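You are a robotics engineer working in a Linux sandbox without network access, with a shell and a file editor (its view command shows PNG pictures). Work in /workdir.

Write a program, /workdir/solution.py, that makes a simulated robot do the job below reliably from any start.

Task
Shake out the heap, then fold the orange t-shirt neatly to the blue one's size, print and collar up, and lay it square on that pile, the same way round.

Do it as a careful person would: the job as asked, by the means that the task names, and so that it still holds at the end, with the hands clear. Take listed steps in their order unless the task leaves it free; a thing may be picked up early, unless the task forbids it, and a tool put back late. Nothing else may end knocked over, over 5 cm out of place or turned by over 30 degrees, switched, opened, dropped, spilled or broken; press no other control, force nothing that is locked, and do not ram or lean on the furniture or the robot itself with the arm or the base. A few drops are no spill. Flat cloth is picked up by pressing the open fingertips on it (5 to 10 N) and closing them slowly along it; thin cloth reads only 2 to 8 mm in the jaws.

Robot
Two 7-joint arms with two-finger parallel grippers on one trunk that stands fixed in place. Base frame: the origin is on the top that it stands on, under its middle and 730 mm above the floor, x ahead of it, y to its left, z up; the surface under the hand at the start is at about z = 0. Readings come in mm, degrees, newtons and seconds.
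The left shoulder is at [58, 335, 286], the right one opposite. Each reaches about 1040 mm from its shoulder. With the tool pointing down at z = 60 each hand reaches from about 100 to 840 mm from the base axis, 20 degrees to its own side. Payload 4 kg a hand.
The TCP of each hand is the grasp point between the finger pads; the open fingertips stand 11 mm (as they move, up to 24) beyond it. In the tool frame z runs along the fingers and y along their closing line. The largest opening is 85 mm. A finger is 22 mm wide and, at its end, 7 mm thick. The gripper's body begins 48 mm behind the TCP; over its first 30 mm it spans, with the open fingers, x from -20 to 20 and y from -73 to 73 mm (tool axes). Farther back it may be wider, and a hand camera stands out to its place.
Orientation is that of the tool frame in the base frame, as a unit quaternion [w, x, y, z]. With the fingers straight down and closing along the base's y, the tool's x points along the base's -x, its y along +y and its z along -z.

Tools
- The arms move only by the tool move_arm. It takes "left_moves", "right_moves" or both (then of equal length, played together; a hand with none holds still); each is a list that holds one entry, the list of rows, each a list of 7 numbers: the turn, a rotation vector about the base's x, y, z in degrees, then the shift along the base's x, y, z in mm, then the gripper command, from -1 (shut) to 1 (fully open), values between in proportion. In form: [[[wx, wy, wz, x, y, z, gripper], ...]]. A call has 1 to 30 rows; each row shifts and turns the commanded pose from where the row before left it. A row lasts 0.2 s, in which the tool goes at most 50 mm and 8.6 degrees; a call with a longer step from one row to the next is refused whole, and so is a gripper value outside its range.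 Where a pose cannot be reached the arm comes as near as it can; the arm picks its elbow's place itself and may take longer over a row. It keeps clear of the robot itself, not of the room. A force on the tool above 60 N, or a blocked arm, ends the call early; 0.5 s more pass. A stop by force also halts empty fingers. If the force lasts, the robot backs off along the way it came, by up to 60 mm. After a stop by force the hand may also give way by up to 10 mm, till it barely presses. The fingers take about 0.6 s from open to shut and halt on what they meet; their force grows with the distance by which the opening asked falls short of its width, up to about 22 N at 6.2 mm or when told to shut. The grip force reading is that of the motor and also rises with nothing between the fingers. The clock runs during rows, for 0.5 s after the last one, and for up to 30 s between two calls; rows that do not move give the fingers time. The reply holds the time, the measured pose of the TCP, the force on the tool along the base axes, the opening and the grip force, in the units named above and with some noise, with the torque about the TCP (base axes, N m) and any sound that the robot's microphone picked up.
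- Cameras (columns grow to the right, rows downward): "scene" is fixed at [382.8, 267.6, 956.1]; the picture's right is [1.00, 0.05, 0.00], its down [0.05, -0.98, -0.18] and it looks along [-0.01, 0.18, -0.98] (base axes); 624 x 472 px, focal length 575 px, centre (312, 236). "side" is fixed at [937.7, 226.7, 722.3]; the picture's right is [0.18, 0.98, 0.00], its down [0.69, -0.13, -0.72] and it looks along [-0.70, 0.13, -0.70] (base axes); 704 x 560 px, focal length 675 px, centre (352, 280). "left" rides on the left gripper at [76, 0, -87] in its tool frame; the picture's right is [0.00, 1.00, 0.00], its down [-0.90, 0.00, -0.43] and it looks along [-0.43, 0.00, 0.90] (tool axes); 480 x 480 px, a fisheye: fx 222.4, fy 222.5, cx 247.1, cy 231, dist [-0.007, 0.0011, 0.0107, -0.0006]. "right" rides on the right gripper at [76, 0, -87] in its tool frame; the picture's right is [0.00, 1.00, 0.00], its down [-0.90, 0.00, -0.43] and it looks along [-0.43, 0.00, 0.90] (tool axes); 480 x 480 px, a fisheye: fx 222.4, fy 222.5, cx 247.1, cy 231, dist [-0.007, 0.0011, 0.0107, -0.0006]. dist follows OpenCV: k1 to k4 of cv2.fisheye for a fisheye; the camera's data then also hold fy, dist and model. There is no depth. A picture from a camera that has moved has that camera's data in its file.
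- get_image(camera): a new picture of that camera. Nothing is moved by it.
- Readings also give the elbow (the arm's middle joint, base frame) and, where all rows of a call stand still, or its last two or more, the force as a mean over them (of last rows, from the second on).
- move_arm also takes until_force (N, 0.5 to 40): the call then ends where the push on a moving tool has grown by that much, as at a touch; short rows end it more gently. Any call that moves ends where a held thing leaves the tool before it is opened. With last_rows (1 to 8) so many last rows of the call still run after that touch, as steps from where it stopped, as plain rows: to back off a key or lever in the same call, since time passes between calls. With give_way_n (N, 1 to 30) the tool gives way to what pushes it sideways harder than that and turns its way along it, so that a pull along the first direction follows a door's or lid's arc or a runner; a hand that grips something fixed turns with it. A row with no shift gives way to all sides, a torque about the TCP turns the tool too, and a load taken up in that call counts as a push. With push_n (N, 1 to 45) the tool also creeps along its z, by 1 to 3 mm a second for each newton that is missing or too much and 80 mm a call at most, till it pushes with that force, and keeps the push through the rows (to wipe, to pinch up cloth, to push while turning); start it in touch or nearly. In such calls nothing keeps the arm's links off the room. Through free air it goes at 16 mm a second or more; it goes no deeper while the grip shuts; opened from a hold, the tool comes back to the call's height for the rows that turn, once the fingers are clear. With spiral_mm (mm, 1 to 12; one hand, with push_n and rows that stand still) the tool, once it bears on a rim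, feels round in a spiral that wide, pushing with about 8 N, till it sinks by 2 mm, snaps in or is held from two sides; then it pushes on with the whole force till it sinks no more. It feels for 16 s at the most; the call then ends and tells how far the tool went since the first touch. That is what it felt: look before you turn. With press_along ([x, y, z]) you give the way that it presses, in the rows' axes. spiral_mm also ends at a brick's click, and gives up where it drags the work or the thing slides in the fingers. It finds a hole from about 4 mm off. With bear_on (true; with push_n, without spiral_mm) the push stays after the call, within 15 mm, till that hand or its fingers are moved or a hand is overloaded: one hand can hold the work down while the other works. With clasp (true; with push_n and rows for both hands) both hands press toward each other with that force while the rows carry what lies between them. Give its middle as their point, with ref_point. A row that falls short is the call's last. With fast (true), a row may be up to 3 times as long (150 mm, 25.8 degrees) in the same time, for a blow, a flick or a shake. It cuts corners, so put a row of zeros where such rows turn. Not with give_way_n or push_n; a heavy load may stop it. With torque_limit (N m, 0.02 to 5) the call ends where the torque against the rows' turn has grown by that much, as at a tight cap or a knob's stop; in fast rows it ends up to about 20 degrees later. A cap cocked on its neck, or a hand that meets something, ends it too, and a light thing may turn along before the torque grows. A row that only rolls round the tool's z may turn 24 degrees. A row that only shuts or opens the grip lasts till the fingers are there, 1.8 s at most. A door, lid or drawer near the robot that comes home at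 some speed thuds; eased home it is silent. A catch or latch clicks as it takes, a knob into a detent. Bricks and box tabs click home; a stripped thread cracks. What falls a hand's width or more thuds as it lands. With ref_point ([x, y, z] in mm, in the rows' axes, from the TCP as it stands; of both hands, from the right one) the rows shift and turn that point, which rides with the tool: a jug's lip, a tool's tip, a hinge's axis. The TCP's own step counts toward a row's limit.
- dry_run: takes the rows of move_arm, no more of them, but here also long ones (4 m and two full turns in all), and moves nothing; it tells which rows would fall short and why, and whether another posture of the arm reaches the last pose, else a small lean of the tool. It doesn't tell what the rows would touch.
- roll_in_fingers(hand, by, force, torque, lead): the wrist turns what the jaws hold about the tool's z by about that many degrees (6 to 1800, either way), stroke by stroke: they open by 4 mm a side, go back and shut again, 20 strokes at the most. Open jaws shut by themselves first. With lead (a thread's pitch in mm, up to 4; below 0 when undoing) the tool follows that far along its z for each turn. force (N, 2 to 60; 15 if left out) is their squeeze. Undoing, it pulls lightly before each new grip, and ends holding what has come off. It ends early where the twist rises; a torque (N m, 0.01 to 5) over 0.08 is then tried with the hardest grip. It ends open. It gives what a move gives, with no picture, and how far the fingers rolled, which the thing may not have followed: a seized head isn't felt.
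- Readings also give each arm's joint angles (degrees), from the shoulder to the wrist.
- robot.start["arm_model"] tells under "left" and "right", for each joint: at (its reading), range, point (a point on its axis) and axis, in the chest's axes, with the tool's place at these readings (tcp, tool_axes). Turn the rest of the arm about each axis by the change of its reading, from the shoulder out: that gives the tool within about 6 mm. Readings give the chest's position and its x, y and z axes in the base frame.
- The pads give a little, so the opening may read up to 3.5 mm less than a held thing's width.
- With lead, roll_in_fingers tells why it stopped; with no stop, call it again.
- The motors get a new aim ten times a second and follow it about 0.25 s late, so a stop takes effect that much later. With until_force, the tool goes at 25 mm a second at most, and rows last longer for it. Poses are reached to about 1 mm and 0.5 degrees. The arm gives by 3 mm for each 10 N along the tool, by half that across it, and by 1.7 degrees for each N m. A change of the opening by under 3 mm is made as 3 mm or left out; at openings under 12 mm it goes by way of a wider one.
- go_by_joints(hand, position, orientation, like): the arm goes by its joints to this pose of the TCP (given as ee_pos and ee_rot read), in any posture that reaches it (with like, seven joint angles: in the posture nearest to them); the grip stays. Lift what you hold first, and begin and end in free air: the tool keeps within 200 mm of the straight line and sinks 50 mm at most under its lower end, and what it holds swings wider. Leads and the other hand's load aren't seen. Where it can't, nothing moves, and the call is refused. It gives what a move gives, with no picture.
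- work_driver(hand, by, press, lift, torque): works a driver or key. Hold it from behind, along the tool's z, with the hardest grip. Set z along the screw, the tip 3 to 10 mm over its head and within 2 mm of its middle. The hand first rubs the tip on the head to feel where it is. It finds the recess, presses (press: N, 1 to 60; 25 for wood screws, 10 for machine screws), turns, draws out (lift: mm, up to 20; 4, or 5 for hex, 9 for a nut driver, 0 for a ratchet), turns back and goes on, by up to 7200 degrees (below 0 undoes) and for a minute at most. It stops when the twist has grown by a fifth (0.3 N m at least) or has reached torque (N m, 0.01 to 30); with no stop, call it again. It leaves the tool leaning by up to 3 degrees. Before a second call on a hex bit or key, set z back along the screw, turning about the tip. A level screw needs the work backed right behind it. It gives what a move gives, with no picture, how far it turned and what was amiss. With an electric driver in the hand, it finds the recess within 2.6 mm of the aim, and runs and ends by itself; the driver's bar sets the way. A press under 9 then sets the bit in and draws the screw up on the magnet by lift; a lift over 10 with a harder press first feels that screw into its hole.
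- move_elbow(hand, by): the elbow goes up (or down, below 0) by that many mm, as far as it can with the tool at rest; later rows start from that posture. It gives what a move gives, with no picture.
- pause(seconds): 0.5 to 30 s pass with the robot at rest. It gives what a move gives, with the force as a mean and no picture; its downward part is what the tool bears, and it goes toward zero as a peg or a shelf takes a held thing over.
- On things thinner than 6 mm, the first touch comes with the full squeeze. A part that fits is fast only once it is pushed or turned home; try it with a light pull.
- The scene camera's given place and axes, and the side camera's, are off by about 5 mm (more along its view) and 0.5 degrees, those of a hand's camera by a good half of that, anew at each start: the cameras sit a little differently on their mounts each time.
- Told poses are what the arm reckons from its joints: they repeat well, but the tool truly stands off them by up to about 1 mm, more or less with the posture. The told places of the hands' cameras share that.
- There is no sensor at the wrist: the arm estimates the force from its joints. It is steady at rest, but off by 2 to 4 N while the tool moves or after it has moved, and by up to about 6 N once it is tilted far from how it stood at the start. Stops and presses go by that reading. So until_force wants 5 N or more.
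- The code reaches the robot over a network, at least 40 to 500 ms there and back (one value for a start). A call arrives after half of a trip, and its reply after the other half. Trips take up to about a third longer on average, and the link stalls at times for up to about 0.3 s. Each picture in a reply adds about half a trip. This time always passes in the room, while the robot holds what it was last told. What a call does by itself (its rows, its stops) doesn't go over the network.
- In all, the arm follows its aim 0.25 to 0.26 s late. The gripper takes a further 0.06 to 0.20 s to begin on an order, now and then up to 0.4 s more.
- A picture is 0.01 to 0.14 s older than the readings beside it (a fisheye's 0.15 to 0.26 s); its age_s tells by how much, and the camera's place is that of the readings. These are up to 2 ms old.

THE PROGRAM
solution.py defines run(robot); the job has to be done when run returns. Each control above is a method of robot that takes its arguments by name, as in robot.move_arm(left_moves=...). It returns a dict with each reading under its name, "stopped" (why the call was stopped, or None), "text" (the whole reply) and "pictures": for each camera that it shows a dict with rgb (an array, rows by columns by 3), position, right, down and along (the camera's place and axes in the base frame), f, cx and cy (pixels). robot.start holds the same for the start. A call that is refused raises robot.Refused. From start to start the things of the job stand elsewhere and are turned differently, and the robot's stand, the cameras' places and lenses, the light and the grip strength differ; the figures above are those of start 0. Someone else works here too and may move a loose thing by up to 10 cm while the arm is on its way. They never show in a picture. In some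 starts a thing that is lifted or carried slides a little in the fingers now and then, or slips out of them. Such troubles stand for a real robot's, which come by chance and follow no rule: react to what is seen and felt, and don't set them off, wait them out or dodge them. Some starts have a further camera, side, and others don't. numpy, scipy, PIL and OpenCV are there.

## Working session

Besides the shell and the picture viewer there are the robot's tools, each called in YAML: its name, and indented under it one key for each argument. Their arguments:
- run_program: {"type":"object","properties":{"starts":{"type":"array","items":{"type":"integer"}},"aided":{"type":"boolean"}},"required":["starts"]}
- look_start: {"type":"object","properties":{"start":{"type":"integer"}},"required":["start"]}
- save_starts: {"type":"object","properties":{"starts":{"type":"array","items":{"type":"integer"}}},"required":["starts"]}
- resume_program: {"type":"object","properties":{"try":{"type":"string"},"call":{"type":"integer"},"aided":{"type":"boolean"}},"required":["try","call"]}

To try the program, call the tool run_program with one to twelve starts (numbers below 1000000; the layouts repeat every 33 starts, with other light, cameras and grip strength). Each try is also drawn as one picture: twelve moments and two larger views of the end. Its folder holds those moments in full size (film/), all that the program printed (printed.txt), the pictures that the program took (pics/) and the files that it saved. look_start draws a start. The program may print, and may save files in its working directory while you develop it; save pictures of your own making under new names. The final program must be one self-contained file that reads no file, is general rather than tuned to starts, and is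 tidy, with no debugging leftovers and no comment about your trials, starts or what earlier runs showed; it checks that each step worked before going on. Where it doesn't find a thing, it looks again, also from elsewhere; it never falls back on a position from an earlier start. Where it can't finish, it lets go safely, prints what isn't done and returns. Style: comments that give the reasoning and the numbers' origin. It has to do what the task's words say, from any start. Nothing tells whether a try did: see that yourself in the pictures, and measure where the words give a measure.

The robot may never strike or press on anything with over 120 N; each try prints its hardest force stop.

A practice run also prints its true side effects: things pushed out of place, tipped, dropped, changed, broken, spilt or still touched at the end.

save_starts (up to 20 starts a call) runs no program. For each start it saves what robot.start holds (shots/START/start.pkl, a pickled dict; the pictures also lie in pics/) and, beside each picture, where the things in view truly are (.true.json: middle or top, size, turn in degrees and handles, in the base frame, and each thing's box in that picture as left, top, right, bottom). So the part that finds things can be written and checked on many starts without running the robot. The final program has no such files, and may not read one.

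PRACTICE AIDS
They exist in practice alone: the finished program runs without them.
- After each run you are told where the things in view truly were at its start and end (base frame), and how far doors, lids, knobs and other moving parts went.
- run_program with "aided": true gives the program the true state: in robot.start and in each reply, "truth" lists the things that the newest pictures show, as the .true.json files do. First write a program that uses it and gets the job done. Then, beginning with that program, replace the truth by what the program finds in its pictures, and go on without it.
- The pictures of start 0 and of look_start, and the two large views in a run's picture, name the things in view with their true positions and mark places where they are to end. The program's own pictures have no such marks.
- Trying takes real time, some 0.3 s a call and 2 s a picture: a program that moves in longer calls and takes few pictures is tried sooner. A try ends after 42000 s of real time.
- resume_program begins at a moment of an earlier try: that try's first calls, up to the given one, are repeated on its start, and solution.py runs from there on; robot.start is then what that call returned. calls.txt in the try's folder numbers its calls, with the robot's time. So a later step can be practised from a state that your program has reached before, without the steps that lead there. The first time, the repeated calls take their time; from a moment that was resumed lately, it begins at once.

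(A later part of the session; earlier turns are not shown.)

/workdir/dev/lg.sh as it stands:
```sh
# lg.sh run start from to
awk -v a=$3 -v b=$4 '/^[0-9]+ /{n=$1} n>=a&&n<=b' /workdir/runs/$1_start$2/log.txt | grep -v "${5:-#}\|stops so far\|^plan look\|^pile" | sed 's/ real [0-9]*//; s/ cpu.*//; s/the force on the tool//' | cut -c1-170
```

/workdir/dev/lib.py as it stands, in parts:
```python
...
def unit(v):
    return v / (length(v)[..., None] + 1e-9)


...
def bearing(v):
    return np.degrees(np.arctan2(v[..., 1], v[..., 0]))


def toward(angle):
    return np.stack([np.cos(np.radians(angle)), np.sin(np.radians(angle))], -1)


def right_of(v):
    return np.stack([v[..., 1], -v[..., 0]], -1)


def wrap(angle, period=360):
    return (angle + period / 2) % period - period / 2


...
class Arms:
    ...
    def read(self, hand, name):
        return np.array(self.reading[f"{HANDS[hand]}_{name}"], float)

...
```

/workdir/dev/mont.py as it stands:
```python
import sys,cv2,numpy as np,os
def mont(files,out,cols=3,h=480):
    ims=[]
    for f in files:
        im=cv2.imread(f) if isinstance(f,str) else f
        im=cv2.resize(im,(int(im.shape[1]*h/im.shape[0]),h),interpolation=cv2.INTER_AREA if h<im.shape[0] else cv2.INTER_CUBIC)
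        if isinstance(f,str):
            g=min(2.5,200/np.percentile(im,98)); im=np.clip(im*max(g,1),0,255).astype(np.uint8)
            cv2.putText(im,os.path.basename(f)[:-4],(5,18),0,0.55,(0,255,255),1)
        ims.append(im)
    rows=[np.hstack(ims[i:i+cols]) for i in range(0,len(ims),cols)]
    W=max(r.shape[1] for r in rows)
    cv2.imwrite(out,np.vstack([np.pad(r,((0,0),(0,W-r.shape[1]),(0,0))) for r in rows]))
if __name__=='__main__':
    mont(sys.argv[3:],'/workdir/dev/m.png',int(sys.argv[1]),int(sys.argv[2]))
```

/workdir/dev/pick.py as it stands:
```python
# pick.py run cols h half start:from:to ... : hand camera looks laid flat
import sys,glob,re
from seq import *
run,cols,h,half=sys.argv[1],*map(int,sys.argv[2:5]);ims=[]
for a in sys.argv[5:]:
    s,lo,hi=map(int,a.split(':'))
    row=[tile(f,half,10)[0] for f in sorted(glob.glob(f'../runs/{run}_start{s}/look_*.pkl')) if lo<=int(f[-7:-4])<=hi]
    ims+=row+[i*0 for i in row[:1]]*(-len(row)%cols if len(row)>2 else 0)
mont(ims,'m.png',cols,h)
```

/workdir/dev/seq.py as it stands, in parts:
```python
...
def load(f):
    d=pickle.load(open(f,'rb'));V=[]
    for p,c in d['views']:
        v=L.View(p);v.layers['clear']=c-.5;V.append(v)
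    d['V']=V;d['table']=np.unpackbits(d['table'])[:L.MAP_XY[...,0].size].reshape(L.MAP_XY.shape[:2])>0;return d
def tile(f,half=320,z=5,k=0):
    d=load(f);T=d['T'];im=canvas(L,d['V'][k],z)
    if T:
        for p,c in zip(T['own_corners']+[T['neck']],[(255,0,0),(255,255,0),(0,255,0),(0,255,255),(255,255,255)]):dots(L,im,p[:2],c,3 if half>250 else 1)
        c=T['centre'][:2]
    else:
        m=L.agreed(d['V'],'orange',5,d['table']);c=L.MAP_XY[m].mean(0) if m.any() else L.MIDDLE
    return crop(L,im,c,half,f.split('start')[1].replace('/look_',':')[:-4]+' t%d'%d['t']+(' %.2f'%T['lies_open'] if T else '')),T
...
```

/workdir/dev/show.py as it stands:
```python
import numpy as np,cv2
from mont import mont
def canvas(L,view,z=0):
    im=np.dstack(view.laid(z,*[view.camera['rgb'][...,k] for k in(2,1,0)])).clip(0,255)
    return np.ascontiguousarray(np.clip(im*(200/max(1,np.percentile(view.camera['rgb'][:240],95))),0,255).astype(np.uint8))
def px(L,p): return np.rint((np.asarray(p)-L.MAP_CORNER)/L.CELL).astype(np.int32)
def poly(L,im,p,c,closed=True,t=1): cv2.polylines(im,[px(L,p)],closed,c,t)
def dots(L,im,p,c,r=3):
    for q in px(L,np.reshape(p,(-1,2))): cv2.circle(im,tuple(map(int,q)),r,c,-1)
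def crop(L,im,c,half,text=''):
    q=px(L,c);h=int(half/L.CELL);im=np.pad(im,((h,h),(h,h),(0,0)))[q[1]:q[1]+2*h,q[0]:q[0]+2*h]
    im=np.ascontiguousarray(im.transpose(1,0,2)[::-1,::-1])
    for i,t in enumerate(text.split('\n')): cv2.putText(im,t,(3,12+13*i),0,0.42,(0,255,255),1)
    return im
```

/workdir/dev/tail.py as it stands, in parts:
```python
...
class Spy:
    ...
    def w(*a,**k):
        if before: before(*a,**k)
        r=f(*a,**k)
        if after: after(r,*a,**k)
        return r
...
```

```bash
cd /workdir/dev; export OMP_NUM_THREADS=1; python3 pick.py 011 4 480 300 160:64:76 160:132:144 166:68:81 141:63:74 159:85:95 159:142:155; cd ..; sh dev/lg.sh 011 166 57 81
```

```text
58 pinch.touch_down [9] t 171.3 | [146,456] z70.4 F[-3,0,2] w44.8 | [404,430] z69.8 F[-1,0,1] w45.5 
59 pinch.touch_down [10] t 173.9 | [146,455] z25.2 F[-2,-1,11] w45.5 | [405,431] z26.3 F[0,1,5] w45.5 
60 lay_out.pinch [6] t 175.8 | [160,441] z28.1 F[-3,1,9] w3.5 | [415,419] z28.3 F[-4,2,5] w4.0 
61 lay_out.carry [10] t 178.6 | [277,521] z532.9 F[1,-2,0] w3.5 | [530,428] z518.8 F[-2,0,-2] w4.0 
62 shake.carry [6] t 182.3 | [277,522] z532.9 F[0,0,1] w3.5 | [530,428] z519.2 F[-4,0,0] w4.0 
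63 lay_out.carry [23] t 187.6 | [167,140] z44.9 F[1,-1,1] w3.2 | [426,65] z43.3 F[-2,3,0] w4.0 
64 lay_out.release [11] t 190.6 | [150,94] z135.2 F[-2,-2,0] w44.8 | [412,14] z133.6 F[-2,1,1] w45.5 
65 find_orange.look [6] t 193.2 | [285,326] z404.2 F[-3,-2,2] w44.8 | [380,154] z397.1 F[-3,0,-1] w45.5 
66 settle.go_by_joints left[1,-12,0,99,0,93,0] t 195.7 | [286,325] z403.0 F[-3,-1,2] w44.8 | [380,154] z396.3 F[-3,0,-2] w45.5 
cloth 68 overlap 0.808 flat False up False [290,57] 71 hems 4
plan lay_by_hem [0,41] 6/13
69 pinch.touch_down [17] t 217.0 | [191,127] z70.2 F[-1,1,2] w44.8 | [428,33] z69.2 F[-2,0,0] w45.5 
70 pinch.touch_down [10] t 219.6 | [192,127] z25.2 F[-1,-1,11] w46.0 | [428,34] z23.1 F[-1,1,5] w45.5 
71 lay_out.pinch [6] t 221.9 | [200,144] z28.9 F[-3,-4,9] w5.2 | [436,52] z26.1 F[-2,0,3] w3.5 
72 lay_out.carry [14] t 226.5 | [366,538] z532.7 F[-3,-1,0] w4.0 | [586,407] z517.4 F[-2,1,-1] w3.5 
73 lay_out.stretch [4] t 227.9 | [351,544] z532.7 F[1,-2,0] w4.0 | [599,401] z517.3 F[-4,2,-1] w3.5 
74 shake.carry [6] t 231.7 | [351,544] z532.5 F[0,-3,1] w4.0 | [599,401] z516.7 F[-3,0,-2] w3.5 
75 lay_out.carry [23] t 237.0 | [180,185] z43.7 F[1,-1,0] w4.0 | [434,62] z43.8 F[-4,3,2] w3.5 
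76 lay_out.release [11] t 239.8 | [154,142] z134.0 F[-2,0,1] w44.8 | [411,16] z133.9 F[-1,2,-1] w45.5 
77 find_orange.look [8] t 242.2 | [330,331] z402.7 F[-2,-1,2] w44.8 | [422,165] z397.1 F[-2,-1,-2] w45.5 
78 settle.go_by_joints left[0,-6,0,94,0,91,0] t 245.9 | [331,331] z403.2 F[-2,0,1] w44.8 | [423,165] z397.1 F[-1,-1,-2] w45.5 
79 settle.go_by_joints right[46,42,0,29,0,103,6] t 247.8 | [331,331] z403.1 F[-2,0,1] w44.8 | [422,166] z398.4 F[-3,0,-2] w45.5 
cloth 81 overlap 0.857 flat False up False [274,87] 64 hems 3
plan trail_out [0,0,0] 0/-37
```

View /workdir/dev/m.png

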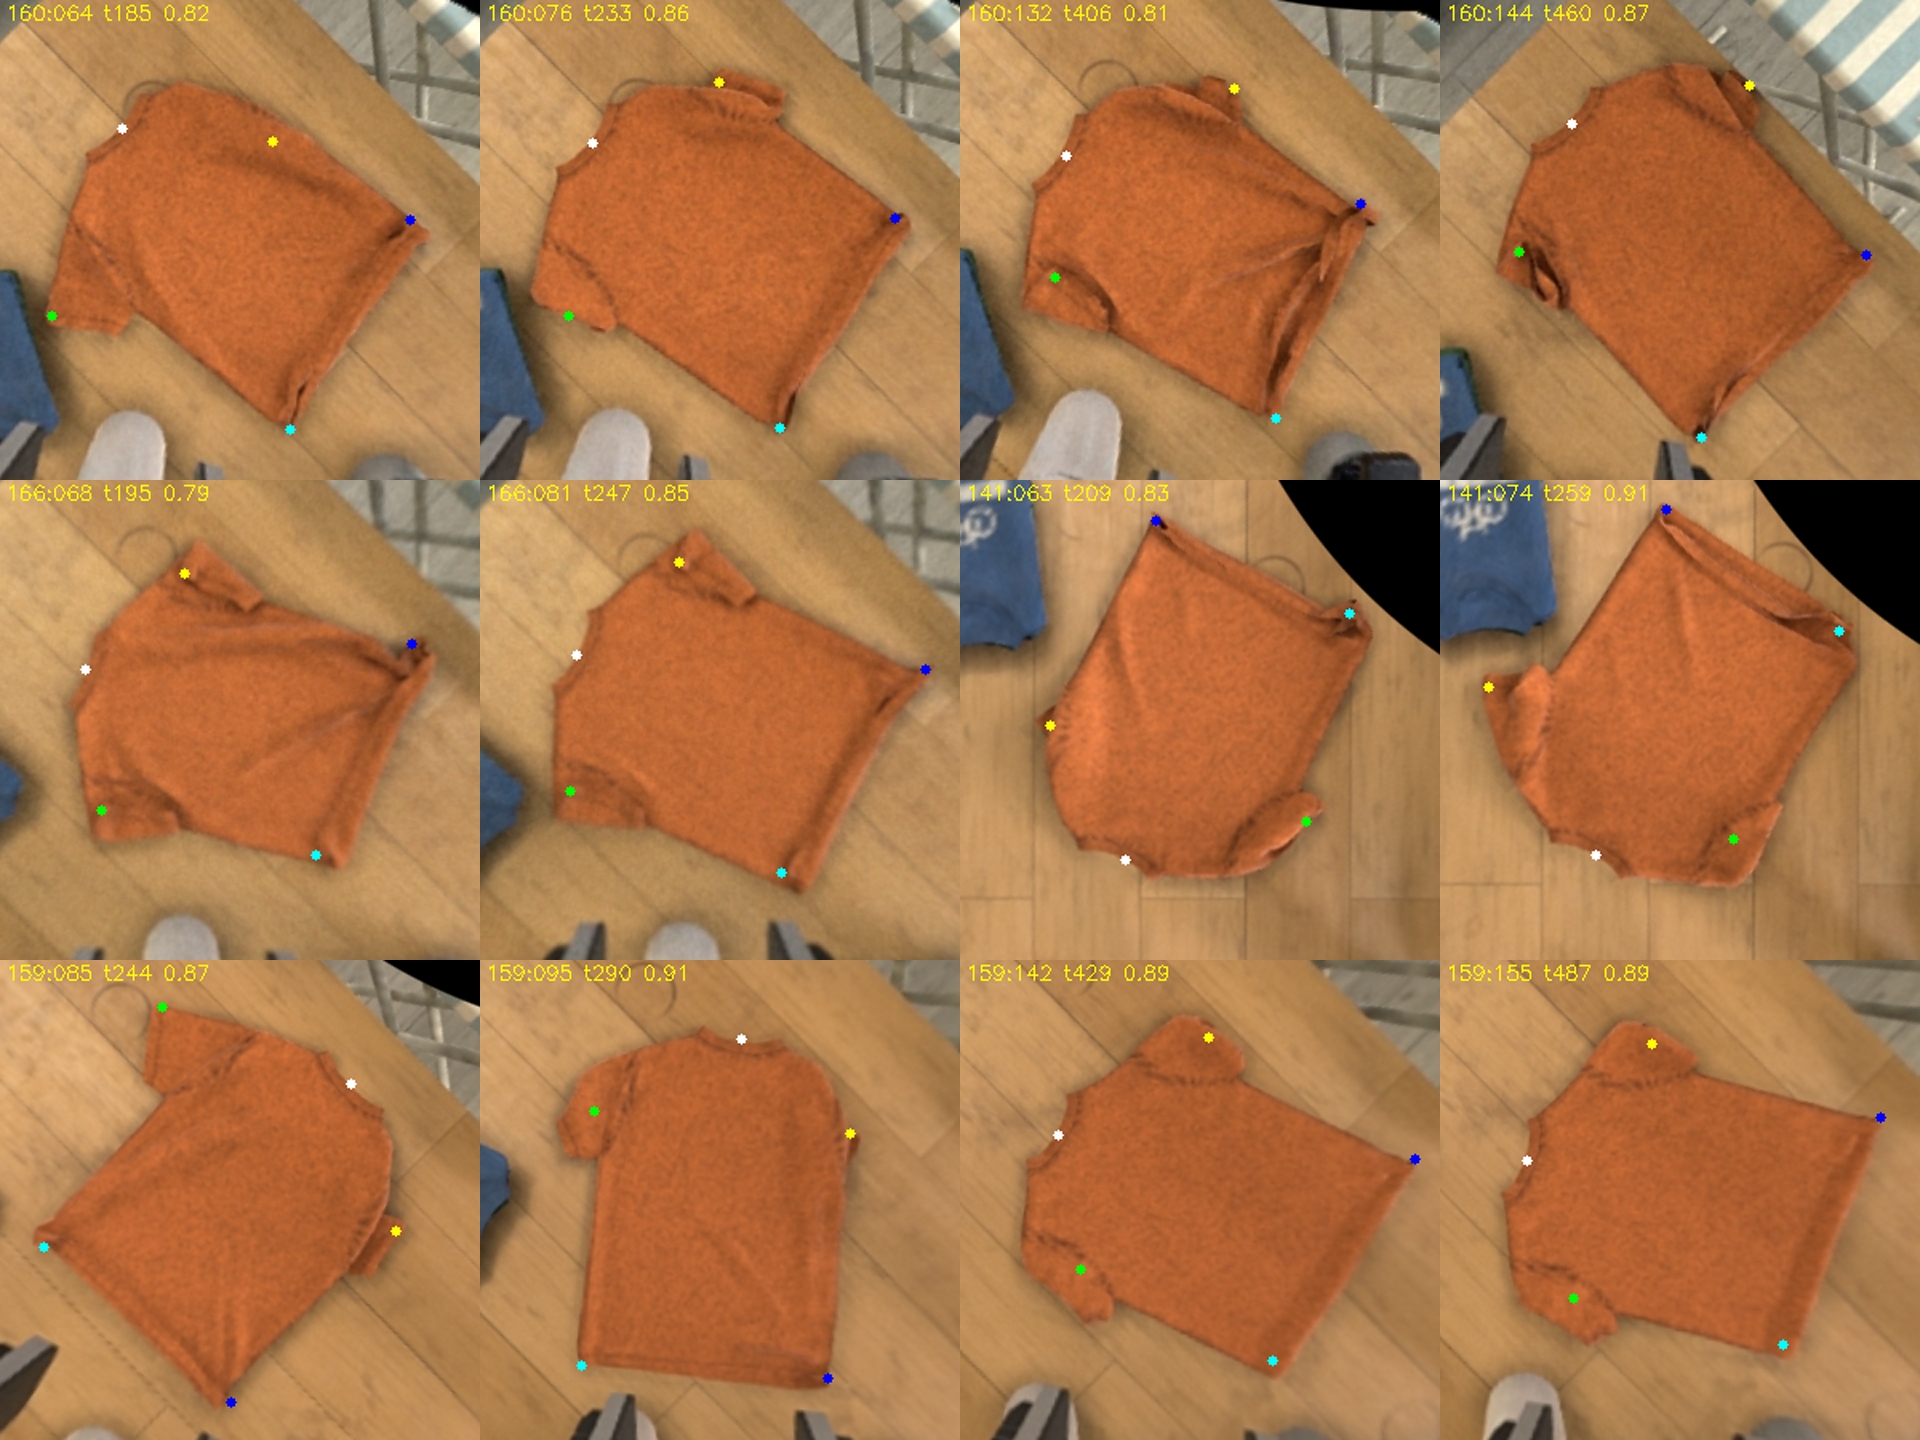

